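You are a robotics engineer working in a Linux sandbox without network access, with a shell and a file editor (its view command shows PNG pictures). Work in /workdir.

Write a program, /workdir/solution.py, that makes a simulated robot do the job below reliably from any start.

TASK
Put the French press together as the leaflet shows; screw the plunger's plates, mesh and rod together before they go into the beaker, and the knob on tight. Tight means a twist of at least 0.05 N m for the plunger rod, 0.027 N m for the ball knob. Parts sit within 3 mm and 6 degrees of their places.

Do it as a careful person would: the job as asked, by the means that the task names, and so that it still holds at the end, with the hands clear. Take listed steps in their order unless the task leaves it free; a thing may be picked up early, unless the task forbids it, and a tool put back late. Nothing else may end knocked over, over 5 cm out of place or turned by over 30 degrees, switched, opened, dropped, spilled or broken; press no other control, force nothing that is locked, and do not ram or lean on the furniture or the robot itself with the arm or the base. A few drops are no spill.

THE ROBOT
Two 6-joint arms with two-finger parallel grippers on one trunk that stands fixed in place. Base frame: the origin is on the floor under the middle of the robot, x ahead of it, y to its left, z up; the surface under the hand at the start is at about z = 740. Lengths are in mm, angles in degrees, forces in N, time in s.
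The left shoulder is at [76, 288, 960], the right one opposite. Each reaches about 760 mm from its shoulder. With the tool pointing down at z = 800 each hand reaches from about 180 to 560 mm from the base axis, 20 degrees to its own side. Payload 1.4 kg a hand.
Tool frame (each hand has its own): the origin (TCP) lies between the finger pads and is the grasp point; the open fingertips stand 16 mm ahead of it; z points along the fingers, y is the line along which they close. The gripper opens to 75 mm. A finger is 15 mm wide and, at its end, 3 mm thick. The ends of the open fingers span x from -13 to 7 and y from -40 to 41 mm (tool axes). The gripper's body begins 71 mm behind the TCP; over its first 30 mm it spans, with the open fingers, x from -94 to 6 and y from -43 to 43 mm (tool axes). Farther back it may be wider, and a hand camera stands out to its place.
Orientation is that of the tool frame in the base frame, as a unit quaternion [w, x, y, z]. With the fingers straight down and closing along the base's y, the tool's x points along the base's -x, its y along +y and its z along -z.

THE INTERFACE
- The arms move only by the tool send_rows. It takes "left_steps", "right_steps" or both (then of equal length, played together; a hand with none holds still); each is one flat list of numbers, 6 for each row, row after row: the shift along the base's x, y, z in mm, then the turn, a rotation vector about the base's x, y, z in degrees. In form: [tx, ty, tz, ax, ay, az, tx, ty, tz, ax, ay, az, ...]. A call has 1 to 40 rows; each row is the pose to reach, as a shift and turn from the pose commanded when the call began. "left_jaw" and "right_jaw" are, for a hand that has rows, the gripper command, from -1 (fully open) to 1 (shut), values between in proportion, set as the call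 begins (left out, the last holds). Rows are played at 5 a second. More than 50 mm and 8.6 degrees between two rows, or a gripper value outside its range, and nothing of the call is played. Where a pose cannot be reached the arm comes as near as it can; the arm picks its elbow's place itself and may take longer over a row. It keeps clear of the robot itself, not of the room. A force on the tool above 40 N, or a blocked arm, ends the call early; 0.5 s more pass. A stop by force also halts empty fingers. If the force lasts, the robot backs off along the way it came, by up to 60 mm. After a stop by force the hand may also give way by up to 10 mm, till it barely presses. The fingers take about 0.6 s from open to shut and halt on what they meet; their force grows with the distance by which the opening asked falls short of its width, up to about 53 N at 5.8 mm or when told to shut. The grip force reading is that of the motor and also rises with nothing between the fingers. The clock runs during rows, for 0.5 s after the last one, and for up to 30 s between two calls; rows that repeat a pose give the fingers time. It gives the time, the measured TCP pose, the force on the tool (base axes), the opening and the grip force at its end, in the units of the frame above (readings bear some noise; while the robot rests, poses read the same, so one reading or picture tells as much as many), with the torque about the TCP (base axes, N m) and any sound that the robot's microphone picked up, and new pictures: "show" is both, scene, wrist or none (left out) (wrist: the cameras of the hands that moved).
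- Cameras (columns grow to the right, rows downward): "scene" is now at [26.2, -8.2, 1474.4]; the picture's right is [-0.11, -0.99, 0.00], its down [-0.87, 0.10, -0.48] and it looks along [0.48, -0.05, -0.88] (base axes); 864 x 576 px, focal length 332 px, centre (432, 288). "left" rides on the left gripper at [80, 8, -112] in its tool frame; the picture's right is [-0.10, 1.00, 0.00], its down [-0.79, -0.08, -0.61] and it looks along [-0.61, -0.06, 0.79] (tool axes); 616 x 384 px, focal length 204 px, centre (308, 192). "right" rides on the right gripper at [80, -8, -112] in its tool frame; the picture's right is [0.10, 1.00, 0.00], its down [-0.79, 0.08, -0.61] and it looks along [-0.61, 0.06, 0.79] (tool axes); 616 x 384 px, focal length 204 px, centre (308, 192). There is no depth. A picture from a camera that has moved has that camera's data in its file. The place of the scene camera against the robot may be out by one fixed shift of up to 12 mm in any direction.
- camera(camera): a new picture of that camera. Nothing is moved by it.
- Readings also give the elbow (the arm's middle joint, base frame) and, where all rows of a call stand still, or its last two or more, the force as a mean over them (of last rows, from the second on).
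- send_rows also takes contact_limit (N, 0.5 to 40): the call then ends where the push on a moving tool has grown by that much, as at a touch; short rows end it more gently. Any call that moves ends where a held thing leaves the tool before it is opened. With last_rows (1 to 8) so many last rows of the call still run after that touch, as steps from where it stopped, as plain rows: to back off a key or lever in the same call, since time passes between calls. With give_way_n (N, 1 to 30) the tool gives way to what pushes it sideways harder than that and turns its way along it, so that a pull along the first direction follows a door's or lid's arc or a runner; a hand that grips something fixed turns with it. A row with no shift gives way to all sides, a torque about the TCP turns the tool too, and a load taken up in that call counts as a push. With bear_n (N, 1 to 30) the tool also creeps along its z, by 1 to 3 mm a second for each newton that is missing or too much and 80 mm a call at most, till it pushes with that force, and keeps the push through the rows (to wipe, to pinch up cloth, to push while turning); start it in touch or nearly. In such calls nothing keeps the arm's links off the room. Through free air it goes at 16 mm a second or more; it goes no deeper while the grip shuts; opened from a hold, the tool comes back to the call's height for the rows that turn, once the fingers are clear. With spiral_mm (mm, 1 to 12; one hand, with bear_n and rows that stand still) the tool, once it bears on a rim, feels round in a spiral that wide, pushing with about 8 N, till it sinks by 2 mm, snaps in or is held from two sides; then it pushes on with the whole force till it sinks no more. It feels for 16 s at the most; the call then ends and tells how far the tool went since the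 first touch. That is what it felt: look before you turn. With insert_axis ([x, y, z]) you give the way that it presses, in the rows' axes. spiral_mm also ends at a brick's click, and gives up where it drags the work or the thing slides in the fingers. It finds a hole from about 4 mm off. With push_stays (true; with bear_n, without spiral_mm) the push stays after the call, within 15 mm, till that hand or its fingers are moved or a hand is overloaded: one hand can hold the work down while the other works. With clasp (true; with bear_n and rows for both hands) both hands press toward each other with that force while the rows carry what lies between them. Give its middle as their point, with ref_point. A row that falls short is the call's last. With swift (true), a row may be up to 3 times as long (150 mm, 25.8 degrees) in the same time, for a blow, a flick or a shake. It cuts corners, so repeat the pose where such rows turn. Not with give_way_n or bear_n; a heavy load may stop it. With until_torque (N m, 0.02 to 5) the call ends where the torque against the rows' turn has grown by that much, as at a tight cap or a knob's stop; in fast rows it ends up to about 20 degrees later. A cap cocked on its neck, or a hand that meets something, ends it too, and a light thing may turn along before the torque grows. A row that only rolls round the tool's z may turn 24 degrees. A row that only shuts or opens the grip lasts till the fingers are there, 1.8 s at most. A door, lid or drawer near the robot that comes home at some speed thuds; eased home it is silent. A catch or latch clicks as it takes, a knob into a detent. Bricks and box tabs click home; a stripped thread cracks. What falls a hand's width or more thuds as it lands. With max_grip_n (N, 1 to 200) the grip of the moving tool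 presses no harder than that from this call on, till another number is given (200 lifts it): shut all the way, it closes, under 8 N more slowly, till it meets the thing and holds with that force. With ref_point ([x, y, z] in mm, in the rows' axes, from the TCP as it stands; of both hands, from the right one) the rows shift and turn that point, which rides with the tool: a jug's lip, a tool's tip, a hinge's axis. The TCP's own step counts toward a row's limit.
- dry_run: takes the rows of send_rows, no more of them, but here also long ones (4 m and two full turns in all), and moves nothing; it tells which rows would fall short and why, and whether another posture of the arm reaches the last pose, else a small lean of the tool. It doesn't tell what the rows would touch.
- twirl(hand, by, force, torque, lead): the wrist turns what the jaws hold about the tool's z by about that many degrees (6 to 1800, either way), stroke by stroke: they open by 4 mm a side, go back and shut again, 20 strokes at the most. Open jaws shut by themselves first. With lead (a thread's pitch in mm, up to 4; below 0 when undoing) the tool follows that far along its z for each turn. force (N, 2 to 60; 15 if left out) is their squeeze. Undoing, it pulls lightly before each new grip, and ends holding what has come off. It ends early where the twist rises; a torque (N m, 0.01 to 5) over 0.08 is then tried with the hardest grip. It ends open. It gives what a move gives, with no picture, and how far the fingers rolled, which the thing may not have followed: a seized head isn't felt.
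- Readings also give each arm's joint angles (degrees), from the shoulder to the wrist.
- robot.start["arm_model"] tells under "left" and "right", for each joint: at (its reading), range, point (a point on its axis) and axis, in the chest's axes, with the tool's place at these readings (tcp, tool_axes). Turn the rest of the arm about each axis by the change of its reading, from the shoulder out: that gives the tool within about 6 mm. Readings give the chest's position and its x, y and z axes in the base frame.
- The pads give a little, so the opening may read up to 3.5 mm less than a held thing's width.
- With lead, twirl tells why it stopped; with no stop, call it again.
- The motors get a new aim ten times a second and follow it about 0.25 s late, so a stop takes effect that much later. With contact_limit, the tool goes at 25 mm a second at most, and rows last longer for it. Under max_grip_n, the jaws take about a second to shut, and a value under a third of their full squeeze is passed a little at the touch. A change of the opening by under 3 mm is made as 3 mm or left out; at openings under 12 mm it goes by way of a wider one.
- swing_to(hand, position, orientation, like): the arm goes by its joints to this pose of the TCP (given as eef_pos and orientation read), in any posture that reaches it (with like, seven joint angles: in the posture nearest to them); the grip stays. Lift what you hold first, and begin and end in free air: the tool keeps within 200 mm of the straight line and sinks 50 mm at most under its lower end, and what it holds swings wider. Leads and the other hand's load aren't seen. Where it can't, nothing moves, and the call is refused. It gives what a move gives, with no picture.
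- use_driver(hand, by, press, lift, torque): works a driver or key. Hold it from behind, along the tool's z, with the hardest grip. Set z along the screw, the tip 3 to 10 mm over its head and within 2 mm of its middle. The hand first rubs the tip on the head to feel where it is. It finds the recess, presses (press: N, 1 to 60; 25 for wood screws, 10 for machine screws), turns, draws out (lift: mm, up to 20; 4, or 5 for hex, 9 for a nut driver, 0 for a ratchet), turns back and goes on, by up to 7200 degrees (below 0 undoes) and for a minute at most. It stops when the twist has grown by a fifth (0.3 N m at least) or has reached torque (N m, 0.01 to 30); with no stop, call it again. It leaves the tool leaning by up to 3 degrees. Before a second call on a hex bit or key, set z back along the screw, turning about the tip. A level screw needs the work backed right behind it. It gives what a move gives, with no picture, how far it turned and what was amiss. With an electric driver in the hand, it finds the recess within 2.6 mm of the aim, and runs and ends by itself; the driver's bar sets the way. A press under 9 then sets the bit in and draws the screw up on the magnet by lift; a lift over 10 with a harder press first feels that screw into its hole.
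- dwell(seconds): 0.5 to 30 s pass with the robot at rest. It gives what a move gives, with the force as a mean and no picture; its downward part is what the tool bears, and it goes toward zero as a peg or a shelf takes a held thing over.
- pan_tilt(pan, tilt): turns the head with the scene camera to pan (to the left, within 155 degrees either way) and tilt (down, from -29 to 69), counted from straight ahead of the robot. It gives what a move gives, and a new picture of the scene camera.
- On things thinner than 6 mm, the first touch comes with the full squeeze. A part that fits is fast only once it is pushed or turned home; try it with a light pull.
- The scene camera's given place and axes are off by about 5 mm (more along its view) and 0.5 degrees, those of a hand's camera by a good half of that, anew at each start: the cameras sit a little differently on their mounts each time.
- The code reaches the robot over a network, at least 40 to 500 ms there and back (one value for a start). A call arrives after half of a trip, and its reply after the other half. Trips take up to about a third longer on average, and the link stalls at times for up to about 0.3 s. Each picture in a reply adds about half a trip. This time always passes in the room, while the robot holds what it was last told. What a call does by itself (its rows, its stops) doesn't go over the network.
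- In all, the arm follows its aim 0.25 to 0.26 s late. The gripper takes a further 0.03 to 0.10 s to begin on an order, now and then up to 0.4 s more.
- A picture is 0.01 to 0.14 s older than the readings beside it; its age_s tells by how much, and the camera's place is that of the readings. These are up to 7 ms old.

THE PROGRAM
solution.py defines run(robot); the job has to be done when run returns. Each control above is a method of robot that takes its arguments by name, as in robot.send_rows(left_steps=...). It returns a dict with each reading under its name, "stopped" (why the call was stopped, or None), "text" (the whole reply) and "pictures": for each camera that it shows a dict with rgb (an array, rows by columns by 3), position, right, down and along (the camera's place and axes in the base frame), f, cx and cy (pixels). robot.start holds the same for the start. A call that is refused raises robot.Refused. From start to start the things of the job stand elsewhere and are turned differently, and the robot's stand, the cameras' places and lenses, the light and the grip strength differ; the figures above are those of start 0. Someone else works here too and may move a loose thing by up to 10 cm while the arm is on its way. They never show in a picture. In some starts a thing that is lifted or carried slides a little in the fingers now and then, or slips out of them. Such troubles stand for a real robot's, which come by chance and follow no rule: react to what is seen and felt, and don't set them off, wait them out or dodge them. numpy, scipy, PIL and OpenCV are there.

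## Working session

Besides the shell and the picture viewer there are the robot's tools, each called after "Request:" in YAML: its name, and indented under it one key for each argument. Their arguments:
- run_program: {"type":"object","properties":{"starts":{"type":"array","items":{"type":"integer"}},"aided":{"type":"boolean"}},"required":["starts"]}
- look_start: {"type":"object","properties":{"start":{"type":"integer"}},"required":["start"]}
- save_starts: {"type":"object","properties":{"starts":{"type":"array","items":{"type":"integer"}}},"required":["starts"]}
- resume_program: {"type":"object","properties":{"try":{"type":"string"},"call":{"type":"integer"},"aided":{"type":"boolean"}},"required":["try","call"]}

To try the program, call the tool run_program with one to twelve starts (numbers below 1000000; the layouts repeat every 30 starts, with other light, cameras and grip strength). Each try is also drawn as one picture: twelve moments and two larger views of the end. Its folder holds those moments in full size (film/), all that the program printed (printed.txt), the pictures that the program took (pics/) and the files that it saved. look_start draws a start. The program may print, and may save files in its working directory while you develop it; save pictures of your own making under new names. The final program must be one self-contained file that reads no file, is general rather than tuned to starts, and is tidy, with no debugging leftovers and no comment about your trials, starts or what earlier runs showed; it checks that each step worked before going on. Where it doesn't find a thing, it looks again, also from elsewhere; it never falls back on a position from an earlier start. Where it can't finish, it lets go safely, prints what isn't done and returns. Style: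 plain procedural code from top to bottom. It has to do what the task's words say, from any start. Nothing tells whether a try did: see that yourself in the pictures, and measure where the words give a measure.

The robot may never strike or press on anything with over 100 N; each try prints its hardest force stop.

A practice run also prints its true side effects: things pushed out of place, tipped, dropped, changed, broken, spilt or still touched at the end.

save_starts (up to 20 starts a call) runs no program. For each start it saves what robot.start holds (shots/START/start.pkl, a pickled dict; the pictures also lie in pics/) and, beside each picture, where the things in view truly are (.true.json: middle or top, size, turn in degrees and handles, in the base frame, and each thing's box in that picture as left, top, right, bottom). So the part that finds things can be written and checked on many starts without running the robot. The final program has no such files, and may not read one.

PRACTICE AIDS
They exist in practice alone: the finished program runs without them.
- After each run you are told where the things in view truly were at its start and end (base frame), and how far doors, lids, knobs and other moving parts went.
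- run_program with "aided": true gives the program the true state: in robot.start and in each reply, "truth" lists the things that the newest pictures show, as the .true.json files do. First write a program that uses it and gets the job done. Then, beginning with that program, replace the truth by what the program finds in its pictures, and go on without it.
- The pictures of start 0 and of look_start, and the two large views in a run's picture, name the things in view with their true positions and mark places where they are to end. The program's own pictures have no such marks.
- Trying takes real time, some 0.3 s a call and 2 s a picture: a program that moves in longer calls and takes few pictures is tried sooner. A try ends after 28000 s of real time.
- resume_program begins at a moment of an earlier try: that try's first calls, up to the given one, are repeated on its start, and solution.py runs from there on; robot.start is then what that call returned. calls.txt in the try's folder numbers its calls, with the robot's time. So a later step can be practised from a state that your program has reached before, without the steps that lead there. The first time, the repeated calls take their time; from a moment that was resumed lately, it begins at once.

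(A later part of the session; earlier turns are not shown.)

```bash
cd /workdir && for s in 179 180 181 182 183 184 185 186 187 188 189 168; do echo "== $s"; sed -n '/SINK_PLUNGER/,$p' runs/043_start$s/log.txt | grep -E "DROP|askew|find .* True|set_upright|!!!|stopped" | grep -v "forced drop\|torque grew" | sed 's/(array(\[[^)]*)[^)]*)[^[]*//' | cut -c1-135 | head -16; done; tools/T 043 | cut -c1-200
```

```text
== 179
[470 880] DROP at [444.9 -76.4 818.7]
[477 891] find collar True 0.75 [124, 125] [436.7 -72.3 740. ] | 437 -72 740 t0 y-68
[527 967] DROP at [ 446.5 -210.4  797.3]
[534 979] find lid True 0.8 [143, 144] [ 444.1 -211.8  744. ] | 445 -211 744 t0 y-76
== 180
[418 836] DROP at [ 363.  -255.4  797.1]
[425 848] find lid True 0.88 [118, 119] [ 363.2 -254.9  744. ] | 364 -254 744 t0 y-76
== 181
[421 832] DROP at [ 401.4 -205.7  775.4]
[428 843] find collar True 0.73 [112, 113] [ 417.3 -193.9  740. ] | 417 -193 740 t0 y-83
[485 933] DROP at [ 332.  -340.9  797.1]
[492 945] find lid True 0.79 [131, 132] [ 329.9 -340.3  744. ] | 333 -342 744 t0 y-91
[535 1015] find knob True 0.62 [144, 145] [ 432.8 -336.6  744. ] | 434 -337 744 t0 y-100
== 182
[411 931] DROP at [ 422.1 -128.5  791.5]
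[418 944] find collar True 0.73 [111, 112] [ 445.4 -122.2  740. ] | 443 -121 740 t0 y-73
[476 1050] DROP at [ 397.2 -325.2  794.6]
[483 1064] find lid True 0.7 [130, 131] [ 395.8 -325.7  744. ] | 395 -324 744 t0 y-77
== 183
[447 876] DROP at [ 354.6 -157.5  793.8]
[454 888] find lid True 0.53 [118, 119] [ 362.5 -167.4  744. ] | 360 -167 735 t22 y-46
[455 892] find lid True 0.53 [118, 119, 120] [ 363.4 -164.5  744. ] | 360 -167 735 t22 y-46
[456 897] find lid True 0.56 [118, 119, 120, 121] [ 360.3 -165.5  744. ] | 360 -167 735 t22 y-46
[457 903] find lid True 0.55 [118, 119, 120, 121, 122] [ 360.3 -165.5  744. ] | 360 -167 735 t22 y-46
[458 913] find lid True 0.53 [118, 119, 120, 121, 122, 123] [ 360.4 -165.4  744. ] | 360 -167 735 t22 y-46
[458 913] askew lid True [118, 119, 120, 121, 122, 123] [ 353.6 -163.9  748. ] lean 25.35 -14.27 | 360 -167 735 t22 y-46
[482 979] set_upright lid  
[485 987] find lid True 0.9 [126, 127] [ 390.1 -291.6  744. ] | 392 -290 744 t0 y-50
== 184
[413 967] DROP at [ 459.2 -205.5  795.2]
[420 981] find lid True 0.88 [115, 116] [ 459.4 -202.7  744. ] | 460 -204 743 t4 y-79
== 185
[454 950] DROP at [ 370.7 -240.4  780.2]
[461 963] find lid True 0.59 [118, 119] [ 288.3 -199.8  740. ] | 289 -202 740 t180 y-125
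[462 967] find lid True 0.62 [118, 119, 120] [ 287.7 -198.5  740. ] | 289 -202 740 t180 y-125
[500 1037]    >> send_rows stopped in row 4 (right hand): the force on the tool passed its limit at 40 N (the readings are from after t
[500 1037] !!! seat_lid Mishap('the right arm was stopped: stopped in row 4 (right hand): the force on the tool passed its limit at 40 
[613 1236] find lid True 0.48 [154, 155, 156, 157, 158] [292.1 -32.2 876.5] | 295 -29 878 t178 y-96
[614 1254] find lid True 0.48 [154, 155, 156, 157, 158, 159] [292.1 -32.2 876.5] | 295 -29 878 t178 y-96
[614 1254] askew lid False [154, 155, 156, 157, 158, 159] 
[758 1683] !!! screw_knob Mishap("the lid isn't seen under the hand") 
[778 1722] !!! screw_knob Mishap("the lid isn't seen under the hand") 
[789 1744] !!! screw_knob Mishap("the lid isn't seen under the hand") 
[807 1778] !!! screw_knob Mishap("the lid isn't seen under the hand") 
== 186
[406 894] DROP at [ 456.2 -151.9  775.9]
[413 907] find collar True 0.41 [109, 110] [ 447.9 -131.   740. ] | 450 -135 736 t20 y-83
[414 911] find collar True 0.39 [109, 110, 111] [ 450.1 -130.2  740. ] | 450 -135 736 t20 y-83
[415 917] find collar True 0.41 [109, 110, 111, 112] [ 447.9 -127.9  740. ] | 450 -135 736 t20 y-83
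[416 924] find collar True 0.42 [109, 110, 111, 112, 113] [ 448.7 -128.7  740. ] | 450 -135 736 t20 y-83
[417 941] find collar True 0.4 [109, 110, 111, 112, 113, 114] [ 448.7 -128.7  740. ] | 450 -135 736 t20 y-83
[417 941] askew collar True [109, 110, 111, 112, 113, 114] [ 452.1 -135.5  742. ] lean 19.69 89.63 | 450 -135 736 t20 y-83
[436 1007] set_upright collar  
[439 1016] find collar True 0.73 [117, 118] [ 503.6 -214.5  744. ] | 505 -216 744 t0 y-82
[475 1088] DROP at [ 391.8 -271.6  793.1]
[482 1101] find lid True 0.78 [133, 134] [ 392.6 -273.5  744. ] | 395 -276 744 t0 y-94
== 187
[455 944] DROP at [ 434.3 -234.9  773.5]
[462 957] find collar True 0.78 [117, 118] [ 440.  -218.4  740. ] | 440 -218 740 t0 y-97
[519 1052] DROP at [ 353.2 -337.7  796.1]
[526 1065] find lid True 0.84 [136, 137] [ 351.7 -335.6  744. ] | 352 -336 744 t0 y-94
== 188
[618 1191] DROP at [ 411.4 -281.7  793.4]
[625 1204] find lid True 0.8 [155, 156] [ 317.5 -258.4  740. ] | 316 -259 740 t180 y-116
[694 1360] find lid True 0.46 [177, 178, 179, 180, 181, 182] [327.2 -31.  876.5] | 331 -26 878 t178 y-80
[694 1360] askew lid False [177, 178, 179, 180, 181, 182] 
[701 1429] askew lid False [184, 185, 186, 187, 188, 189] 
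[701 1429] !!! set_knob Mishap('the lid is not to be seen') 
[711 1500] askew lid False [191, 192, 193, 194, 195, 196] 
[711 1500] !!! set_knob Mishap('the lid is not to be seen') 
== 189
[424 833] DROP at [ 427.8 -225.1  795.3]
[435 881] find collar True 0.32 [113, 114, 115, 116, 117, 118] [ 441.4 -203.3  740. ] | 446 -200 727 t75 y-63
[435 881] askew collar True [113, 114, 115, 116, 117, 118] [ 513.7 -344.1  742. ] lean 52.45 -32.27 | 446 -200 727 t75 y-63
[438 918] set_upright collar  
[444 961] find collar True 0.43 [120, 121, 122, 123, 124] [ 707.3 -212.8  740. ] | 446 -200 727 t75 y-63
[445 975] find collar True 0.42 [120, 121, 122, 123, 124, 125] [ 707.3 -212.8  740. ] | 446 -200 727 t75 y-63
[445 975] askew collar False [120, 121, 122, 123, 124, 125] 
[446 1009]    >> send_rows stopped in row 17 (right hand): the force on the tool passed its limit at 40 N (the readings are from after 
[446 1009] !!! seat_collar Mishap('the right arm was stopped: stopped in row 17 (right hand): the force on the tool passed its limit at
[452 1024]    >> send_rows stopped in row 21 (right hand): the force on the tool passed its limit at 40 N (the readings are from after 
[452 1024] !!! seat_collar Mishap('the right arm was stopped: stopped in row 21 (right hand): the force on the tool passed its limit at
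[469 1063] find collar True 0.43 [130, 131] [ 769.3 -209.2  740. ] | 446 -200 727 t75 y-63
[470 1069] find collar True 0.43 [130, 131, 132] [ 769.3 -209.2  740. ] | 446 -200 727 t75 y-63
[471 1076] find collar True 0.42 [130, 131, 132, 133] [ 769.3 -209.2  740. ] | 446 -200 727 t75 y-63
[472 1086] find collar True 0.4 [130, 131, 132, 133, 134] [ 767.9 -204.1  740. ] | 446 -200 727 t75 y-63
[473 1099] find collar True 0.41 [130, 131, 132, 133, 134, 135] [ 768.9 -201.9  740. ] | 446 -200 727 t75 y-63
== 168
[519 938] DROP at [ 382.  -272.8  793.5]
[528 956] find lid True 0.49 [128, 129, 130, 131] [ 381.7 -278.5  744. ] | 381 -278 737 t30 y-101
[530 971] find lid True 0.47 [128, 129, 130, 131, 132, 133] [ 380.6 -275.2  744. ] | 381 -278 737 t30 y-101
[530 971] askew lid True [128, 129, 130, 131, 132, 133] [ 377.8 -268.2  757. ] lean 31.79 -90.83 | 381 -278 737 t30 y-101
[549 1032] set_upright lid  
[552 1041] find lid True 0.86 [136, 137] [ 394.4 -348.5  744. ] | 395 -349 744 t0 y-101
168: rod:3 | R 15>8r8>4r5>1r4 !seat_lid kno:3 | K -50>-59r10>-59r4>-60r4
179: rod:3 | R 13>0r10>-4r7>-7r8 rod:3 !seat_collar !seat_lid kno:3 | K -16>-29r12>-28r4>-28r3
180: rod:3 | R 13>3>-2>-9 !seat_lid kno:4 | K 34>17r14>17r4>17r4
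181: rod:3 | R 9>-4r13>-8r7>-10r13 !seat_collar !seat_lid kno:3 | K -14>-27r13>-27r4>-27r4
182: rod:3 | R 12>-4r12>-7r5>-8r7 !seat_collar S-col !seat_lid kno:3 | K -14>-29r13>-28r4>-28r4
183: rod:3 | R 16>4r9>-5r15>-6r4 !seat_lid kno:3 | K 3>-9r15>-9r4>-9r3
184: rod:3 | R 7>-4r8>-8r4>-9r4 !seat_lid kno:3 | K -35>-53F>-54r4>-53r4
185: rod:3 | R 16>6r9>-4r10>-7r4 !seat_lid !seat_lid lid:4 kno:3 | K -57>-68r11!screw_knob >-68r9!screw_knob !screw_knob >-69r4!screw_knob 
186: rod:3 | R 17>-2>-6r6>-9r4 !seat_collar !seat_lid kno:3 | K -12>-25r13>-25r4>-25r4
187: rod:3 | R 16>1>-5>-6 !seat_collar !seat_lid kno:3 | K 3>-11r13>-10r4>-11r4
188: S-spr spr:9 rod:3 | R 4>-3r7>-6r5>-12r15 !seat_lid lid:2 !set_knob !set_knob kno:5 | K -41>-58F>-58r4>-58r4
189: S-fra S-mes rod:3 | R 3>-6r11>-9r4>-9r6 S-rod !seat_collar !seat_collar !seat_collar !seat_collar 
```

```bash
cd /workdir; ls src tools exp | head -100; wc -l src/*.py
```

```text
exp:
drops.py
drops2.py
drops3.py
e1.py
e10.py
e11.py
e12.py
e2.py
e3.py
e4.py
e5.py
e6.py
e7.py
e8.py
e9.py
state.py
wig.py

src:
10_geometry.py
20_shapes.py
30_vision.py
40_arm.py
50_motion.py
60_survey.py
65_finding.py
70_skills.py
80_job.py
90_run.py

tools:
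L
T
build.py
bundle.py
crop.py
dev.py
fingers.py
hooks.py
kin.py
lib.py
mont.py
names.py
ref010.pkl
rings.py
sag.py
sag2.py
show.py
side.py
slips.py
state.py
sub.py
tab.py
trayfit.py
zerr.py
zsum.py
   80 src/10_geometry.py
  125 src/20_shapes.py
  140 src/30_vision.py
  104 src/40_arm.py
  201 src/50_motion.py
  113 src/60_survey.py
  225 src/65_finding.py
  339 src/70_skills.py
  180 src/80_job.py
   67 src/90_run.py
 1574 total
```

```bash
cd /workdir; cat src/10_geometry.py src/20_shapes.py src/30_vision.py
```

```text
import cv2
import numpy as np
from scipy.ndimage import maximum_filter1d
from scipy.optimize import least_squares
from scipy.spatial.transform import Rotation

UP = np.array([0.0, 0.0, 1.0])
TABLE = 740.0


class Mishap(Exception):
    """Something went wrong in a step."""


# ---------------------------------------------------------------- poses (4 x 4, mm and degrees)

def rotation(turn):
    return cv2.Rodrigues(np.radians(np.asarray(turn, float)))[0]


def turn_of(matrix):
    return Rotation.from_matrix(matrix[:3, :3]).as_rotvec(degrees=True)


def pose(place=(0, 0, 0), axes=np.eye(3)):
    result = np.eye(4)
    result[:3, :3], result[:3, 3] = axes, place
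    return result


def inverse(frame):
    return pose(-frame[:3, :3].T @ frame[:3, 3], frame[:3, :3].T)


def carry(frame, points):
    return np.asarray(points, float) @ frame[:3, :3].T + frame[:3, 3]


def shifted(frame, shift):
    return pose(shift) @ frame


def turned(frame, turn, about):
    axes = rotation(turn)
    return pose(about - axes @ about, axes) @ frame


def unit(vectors):
    return vectors / (np.linalg.norm(vectors, axis=-1, keepdims=True) + 1e-12)


def length(vector):
    return float(np.linalg.norm(vector))


def heading(vector):
    return float(np.degrees(np.arctan2(vector[1], vector[0])))


def level(angle):
    return np.array([np.cos(np.radians(angle)), np.sin(np.radians(angle)), 0.0])


def wrapped(angle, period=360):
    return (angle + period / 2) % period - period / 2


def tool_axes(yaw, pitch=0.0):
    """Fingers down, then swung forward by pitch toward the heading yaw."""
    return rotation(UP * yaw) @ rotation([0, -pitch, 0]) @ np.diag([-1.0, 1.0, -1.0])


def righting(axis):
    """The turn that makes this axis upright."""
    return unit(np.cross(axis, UP)) * lean(axis)


def lean(axis):
    return float(np.degrees(np.arccos(np.clip(axis[2], -1, 1))))


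# ---------------------------------------------------------------- the shapes of the things

def lathe(*sections, smooth=(), faint=(), holes=(0, 0, 0, 0), clear=False):
    """A round thing from its half sections: (radius, height) corners, anticlockwise.

    Smooth corners show only in its outline, faint ones not at all; a clear thing hides nothing.
    holes: their number, their ring's radius, their own radius and their height."""
    solid = np.zeros((700, 200), np.uint8)
    sections = [np.array(section, float) for section in sections]
    for section in sections:
        cv2.fillPoly(solid, [np.round(section * 4).astype(np.int32)], 1)
    solid = cv2.erode(solid, np.ones((3, 3), np.uint8)) * (not clear)
    corners = np.vstack(sections)
    return dict(sections=sections, solid=solid, smooth=smooth, faint=faint, holes=holes,
                radius=corners[:, 0].max(), height=corners[:, 1].max())


def arc(radius, middle, first, last):
    return [(round(radius * np.cos(a), 3), middle + radius * np.sin(a)) for a in np.radians(np.linspace(first, last, 9))]


DOME = [(25, 20.6), (20, 23), (15, 25), (10, 26.3)]
BALL = arc(13.65, 12.3, -58, 90)
FRAME = lathe([(0, 0), (37, 0), (34, 10), (34, 28), (33, 28), (30.8, 26.3), (30.8, 10), (0, 10)],
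              [(30.8, 79.5), (34, 79.5), (34, 98), (33, 98), (30.8, 96.3)], smooth=[(33, 28), (33, 98)])
FRAME_WITH_BEAKER = dict(FRAME, sections=[*FRAME["sections"], np.array([(27, 98), (30, 98), (30, 135), (27, 135)], float)],
                         faint=[(27, 98), (30, 98), (27, 135)])
BEAKER = lathe([(0, 0), (30, 0), (30, 125), (0, 125)], [(0, 3), (27, 3)], clear=True)
PLATE = lathe([(0, 0), (25, 0), (25, 10), (3, 10), (3, 28), (1.8, 30), (0, 30)],
              smooth=[(3, 10), (3, 28), (1.8, 30)], faint=[(25, 0)], holes=(6, 15.5, 4.05, 10))
MESH = lathe([(3.8, 2), (6, 0), (23, 0), (25.6, 1.2), (23, 2.2)], faint=[(6, 0), (23, 0), (23, 2.2)])
SPRING = lathe([(3.5, 6), (6, 0), (26, 0), (21.5, 6)], faint=[(6, 0), (26, 0), (21.5, 6)], holes=(10, 14.4, 2.4, 6))
SHAFT = [(0, 0), (7, 0), (7, 27.5), (3, 32), (3, 115), (3, 146), (3, 153), (1.6, 155), (0, 155)]
ROD = lathe(SHAFT, smooth=[(3, 115), (3, 153), (1.6, 155)], faint=[(3, 32)])
ROD_IN_SOCKET = lathe(SHAFT, [(8.2, 0), (12.6, 0), (12.6, 11), (8.2, 11)], smooth=ROD["smooth"], faint=[(3, 32), (7, 0), (8.2, 0), (12.6, 0)])
PLUNGER = dict(ROD, holes=(10, 14.4, 2.4, 0))  # the rod with the spring plate's holes at its foot
COLLAR = lathe([(21, 0), (26, 0), (26, 16.5), (29.75, 16.5), (29.75, 25), (22.5, 25), (21, 23.6)], smooth=[(22.5, 25)])
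LID = lathe([(3.4, 27), (3.4, 0), (20, 0), (20, 7), (29.7, 7), (29.7, 16), *DOME], smooth=DOME)
KNOB = lathe([(0, 1), *BALL], smooth=BALL)
TRAY = dict(height=14.0)
HANDLE = np.array([[38, 0, 90], [60, 0, 90], [73, 0, 79], [73, 0, 33], [60, 0, 22], [38, 0, 22]], float)  # its middle line

# The left hand's open fingers in its tool frame; the right hand is its mirror image.
FINGER_EDGES = np.array([[[-9.3, -37.5, 9.4], [-37.4, -37.5, -30.3]], [[-6.3, 37.5, 16.4], [-36.2, 37.5, -30.7]],
                         [[5.0, -42.2, 10.2], [5.0, -44.8, -3.8]], [[5.0, -45.9, -10.3], [5.0, -55.8, -33.9]],
                         [[5.0, 41.1, 13.1], [5.0, 44.3, -4.1]], [[5.0, 45.8, -11.4], [5.0, 58.6, -42.0]]])
FINGER_CORNERS = np.array([[5, 0, 18], [5, 4, 18], [-6, 0, 17], [-50, 0, -50], [5, 23, -45], [5, 26, -66], [5, 0, -66]], float)
FINGERTIP = np.array([0.0, 0.0, 16.3])
PALM_CORNERS = np.array([[5, 62, -58], [5, -64, -58], [-8, 62, -110], [-8, -62, -110]], float)


def tray_edges(eye):
    """Points and directions on the outline of a tray, whose rim is rounded, as seen from eye."""
    along, rounding = np.arange(-86.0, 87, 4)[:, None], 4.7
    points, directions = [], []
    for side in (0, 90, 180, 270):
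        outward, beyond = level(side), eye @ level(side) - 100
        middle = (100 - rounding) * outward + UP * (rounding if beyond > 0 else TRAY["height"] - rounding)
        points.append(middle + rounding * unit(eye[2] * outward - beyond * UP) + along * level(side + 90))
        directions.append(np.tile(level(side + 90), (len(along), 1)))
    return np.vstack(points), np.vstack(directions)


def circle(radius, spacing):
    """Points on a level circle, and its directions there."""
    angles = np.linspace(0, 2 * np.pi, max(8, int(2 * np.pi * radius / spacing)), endpoint=False)
    spokes = np.c_[np.cos(angles), np.sin(angles), 0 * angles]
    return radius * spokes, np.cross(UP, spokes)


def round_edges(shape, eye, spacing):
    """Points and directions on the creases and the outline of a round thing, as seen from eye."""
    edges = []
    eye_radius, eye_angle = length(eye[:2]), np.arctan2(eye[1], eye[0])
    for section in shape["sections"]:
        sides = np.roll(section, -1, 0) - section
        for k, (radius, height) in enumerate(section):
            if (radius, height) in shape["faint"]:
                continue
            grazing = [(sides[j, 1] * radius + sides[j, 0] * (eye[2] - height), sides[j, 1]) for j in (k - 1, k)]
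            if radius > 0:
                points, directions = circle(radius, spacing)
                before, after = (b * points @ eye / radius > a for a, b in grazing)
                shown = (before != after) | ((radius, height) not in shape["smooth"])
                edges.append((points[shown] + UP * height, directions[shown]))
            (a, b), following = grazing[1], tuple(section[(k + 1) % len(section)])
            if abs(a) < abs(b) * eye_radius and radius + following[0] > 0 and following not in shape["faint"]:
                count = max(1, round(length(sides[k]) / spacing))
                line = section[k] + (np.arange(count)[:, None] + 0.5) / count * sides[k]
                for angle in eye_angle + np.arccos(a / b / eye_radius) * np.array([1, -1]):
                    spread = np.array([[np.cos(angle), np.sin(angle), 0], UP])
                    edges.append((line @ spread, np.tile(unit(sides[k]) @ spread, (count, 1))))
    count, ring, radius, height = shape["holes"]
    for k in range(count):
        points, directions = circle(radius, spacing)
        edges.append((points + ring * level(360 * k / count) + UP * height, directions))
    return [np.vstack(column) for column in zip(*edges)]


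def hides(shape, frame, points, eye):
    """Which points this round thing hides from eye."""
    back = inverse(frame)
    points, eye = carry(back, points), carry(back, eye)
    rays = points[:, None] + unit(eye - points)[:, None] * np.arange(1.0, 200, 1.5)[:, None]
    radius, height = np.hypot(rays[..., 0], rays[..., 1]) * 4, rays[..., 2] * 4
    rows, columns = shape["solid"].shape
    cells = shape["solid"][np.clip(height + 0.5, 0, rows - 1).astype(int), np.clip(radius + 0.5, 0, columns - 1).astype(int)]
    return (cells * (height > 0)).any(1)


def edges_of(shape, frame, view, others=()):
    """The edges of a thing that nothing else of the job hides, in its own axes."""
    eye = view["camera"][:3, 3]
    own_eye = carry(inverse(frame), eye)
    if shape is TRAY:
        return tray_edges(own_eye)
    if "points" in shape:
        return shape["points"], shape["directions"]
    points, directions = round_edges(shape, own_eye, 2.5 * length(own_eye - UP * shape["height"] / 2) / view["f"])
    seen = np.ones(len(points), bool)
    for other, other_frame in [(shape, frame), *others]:
        seen &= ~hides(other, other_frame, carry(frame, points), eye)
    return points[seen], directions[seen]


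# ---------------------------------------------------------------- fitting shapes to pictures

TINT = 1.5  # how much more a change of colour counts for an edge than one of brightness


def camera_of(picture):
    return pose(picture["position"], np.array([picture["right"], picture["down"], picture["along"]], float).T)


def view_of(picture, camera):
    """A picture with its camera's pose and a map of the directions of its edges."""
    image = cv2.GaussianBlur(np.asarray(picture["rgb"], np.float32), (0, 0), 0.7)
    tinted = image + TINT * (image - image.mean(2, keepdims=True))
    smooth = cv2.GaussianBlur(tinted, (0, 0), 0.7)
    slope = (cv2.Sobel(smooth, -1, 1, 0) + 1j * cv2.Sobel(smooth, -1, 0, 1)) / 8
    power = (np.abs(slope) ** 2).sum(2)
    grain = float(np.percentile(power, 35)) + 0.1
    field = (slope ** 2).sum(2) / (power + 8 * grain + 1.5)
    return dict(image=image, tinted=tinted, field=field, grain=grain ** 0.5, camera=camera, f=picture["f"],
                centre=np.array([picture["cx"], picture["cy"]]) - 0.5, open=np.ones(image.shape[:2], bool))


def project(view, points):
    local = carry(inverse(view["camera"]), points)
    return local[..., :2] / np.maximum(local[..., 2:], 1.0) * view["f"] + view["centre"]


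def pixel_values(layer, pixels):
    """The layer at these pixels, and zero outside it."""
    x, y = np.moveaxis(np.round(pixels).astype(int), -1, 0)
    inside = (x > 2) & (y > 2) & (x < layer.shape[1] - 3) & (y < layer.shape[0] - 3)
    return layer[y * inside, x * inside] * inside


def colours_at(image, pixels):
    flat = np.asarray(pixels, np.float32).reshape(len(pixels), -1, 2)
    return cv2.remap(image, flat, None, cv2.INTER_CUBIC, borderMode=cv2.BORDER_REPLICATE).reshape(*pixels.shape[:-1], 3)


def in_sight(view, points, pixels):
    """Which points are in the picture and not behind the hand's own fingers."""
    seen = pixel_values(view["open"], pixels)
    if "fingers" in view:
        across = carry(inverse(view["tool"]), points)[..., 1]
        eye = carry(inverse(view["tool"]), view["camera"][:3, 3])[1]
        for side, mask in view["fingers"].items():
            behind = np.maximum(side * across, side * eye) > view["opening"] / 2 - 1
            seen &= ~(behind & pixel_values(mask, pixels))
    return seen


def edge_lines(view, frame, points, directions):
    """The pixels of a thing's edge points, the normals of the edges there, and which are in sight."""
    placed = carry(frame, points)
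    pixels = project(view, placed)
    along = unit(project(view, carry(frame, points + 0.1 * directions)) - pixels)
    return placed, pixels, along[:, ::-1] * [-1, 1], in_sight(view, placed, pixels)


def nearest_edges(view, pixels, normals, window):
    """How far along its normal the picture's edge lies from each pixel, and how plain it is."""
    steps = np.arange(-window - 1, window + 1.01, 0.5)
    along = normals[:, ::-1] * [-1, 1]
    grid = (pixels[:, None, None] + normals[:, None, None] * steps[:, None, None]
            + along[:, None, None] * np.array([-1.0, 0, 1])[:, None])
    profile = colours_at(view["tinted"], grid).mean(2)
    slope = np.linalg.norm(profile[:, 2:] - profile[:, :-2], axis=2)
    middle, steps = slope[:, 1:-1], steps[2:-2]
    peaks = (middle >= slope[:, :-2]) & (middle > slope[:, 2:])
    merit = peaks * np.sqrt(np.maximum(middle - view["grain"], 0)) * np.exp(-0.5 * (steps / (0.7 * window)) ** 2)
    rows, best = np.arange(len(pixels)), merit.argmax(1)
    before, top, after = slope[rows, best], slope[rows, best + 1], slope[rows, best + 2]
    offsets = steps[best] + np.clip(0.25 * (after - before) / (2 * top - before - after + 1e-6), -0.5, 0.5)
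    return offsets, (merit[rows, best] > 0) * top ** 2 / (top ** 2 + (4 * view["grain"] + 1) ** 2)


def fit(view, shape, frame, play, others=(), windows=(3, 2, 1.5, 1.5), expected=None, pivot=(0, 0, 0)):
    """Move a thing's pose till its edges lie on the picture's.

    play tells how far it may differ from the expected pose: three shifts, and three turns about its point pivot.
    Gives the pose, the share of edge points that match, and their number."""
    expected = frame if expected is None else expected
    stiffness = 1 / np.maximum(np.asarray(play, float), 1e-3) ** 2
    for window in windows:
        points, directions = edges_of(shape, frame, view, others)
        if len(points) < 10:
            return frame, 0.0, 0
        _, pixels, normals, seen = edge_lines(view, frame, points, directions)
        if seen.sum() < 10:
            return frame, 0.0, 0
        points, pixels, normals = points[seen], pixels[seen], normals[seen]
        offsets, plain = nearest_edges(view, pixels, normals, window)
        targets = pixels + normals * offsets[:, None]
        for spread in (window / 2, window / 3, window / 4):
            placed, about = carry(frame, points), carry(frame, pivot)
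            pixels = project(view, placed)
            misses = np.sum((targets - pixels) * normals, 1)
            pull = np.stack([np.sum((project(view, placed + 0.01 * e) - pixels) * normals, 1) for e in np.eye(3)], 1) * 100
            slopes = np.c_[pull, np.radians(np.cross(placed - about, pull))]
            weights = plain / (1 + (misses / spread) ** 2) ** 2
            astray = np.r_[about - carry(expected, pivot), turn_of(frame @ inverse(expected))]
            step = np.linalg.solve(slopes.T * weights @ slopes + np.diag(stiffness), slopes.T @ (weights * misses) - stiffness * astray)
            frame = shifted(turned(frame, step[3:], about), step[:3])
    return frame, float(np.mean(plain * (np.abs(misses) < 0.7))), len(points)


def search(view, shape, frame, reach, others=(), axes=np.eye(3)[:2], count=4):
    """The likeliest poses of a thing among those shifted by up to reach along the two axes, and spun."""
    pixel = length(carry(frame, UP * shape["height"] / 2) - view["camera"][:3, 3]) / view["f"]
    tiles = int(np.ceil(reach / 25))
    half = reach / tiles
    line = np.linspace(-half, half, 2 * int(half / pixel / 1.2 + 1) + 1)
    grid = np.stack(np.meshgrid(line, line), -1).reshape(-1, 2) @ axes
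    holes = shape.get("holes", [0])[0]
    spins = np.arange(0, 360 / holes, 6) if holes else [0]
    found = []
    for i, j, spin in np.ndindex(tiles, tiles, len(spins)):
        tile = shifted(frame, (half * (2 * np.array([i, j]) + 1) - reach) @ axes) @ pose(axes=rotation(UP * spins[spin]))
        points, directions = edges_of(shape, tile, view, others)
        stride = len(points) // (120 if tiles > 1 else 600) + 1
        placed, _, normals, _ = edge_lines(view, tile, points[::stride], directions[::stride])
        placed = placed + grid[:, None]
        pixels = project(view, placed)
        seen = in_sight(view, placed, pixels)
        match = (pixel_values(view["field"], pixels) * (normals[:, 0] - 1j * normals[:, 1]) ** 2).real
        scores = (match * seen).sum(1) / (0.5 * seen.sum(1) + 0.5 * seen.shape[1] + 1)
        for _ in range(count):
            best = scores.argmax()
            found.append((scores[best], shifted(tile, grid[best])))
            scores[np.linalg.norm(grid - grid[best], axis=1) < 2.5 * pixel] = -1
    return [candidate for _, candidate in sorted(found, key=lambda item: -item[0])[:count]]


def locate(view, shape, frame, reach, play, others=(), axes=np.eye(3)[:2]):
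    """Search for a thing near a pose and fit it. Gives what fit gives."""
    fits = [fit(view, shape, candidate, play, others) for candidate in search(view, shape, frame, reach, others, axes)]
    most = max(result[2] for result in fits) + 1
    return max(fits, key=lambda result: result[1] * (1 + result[2] / most))
```

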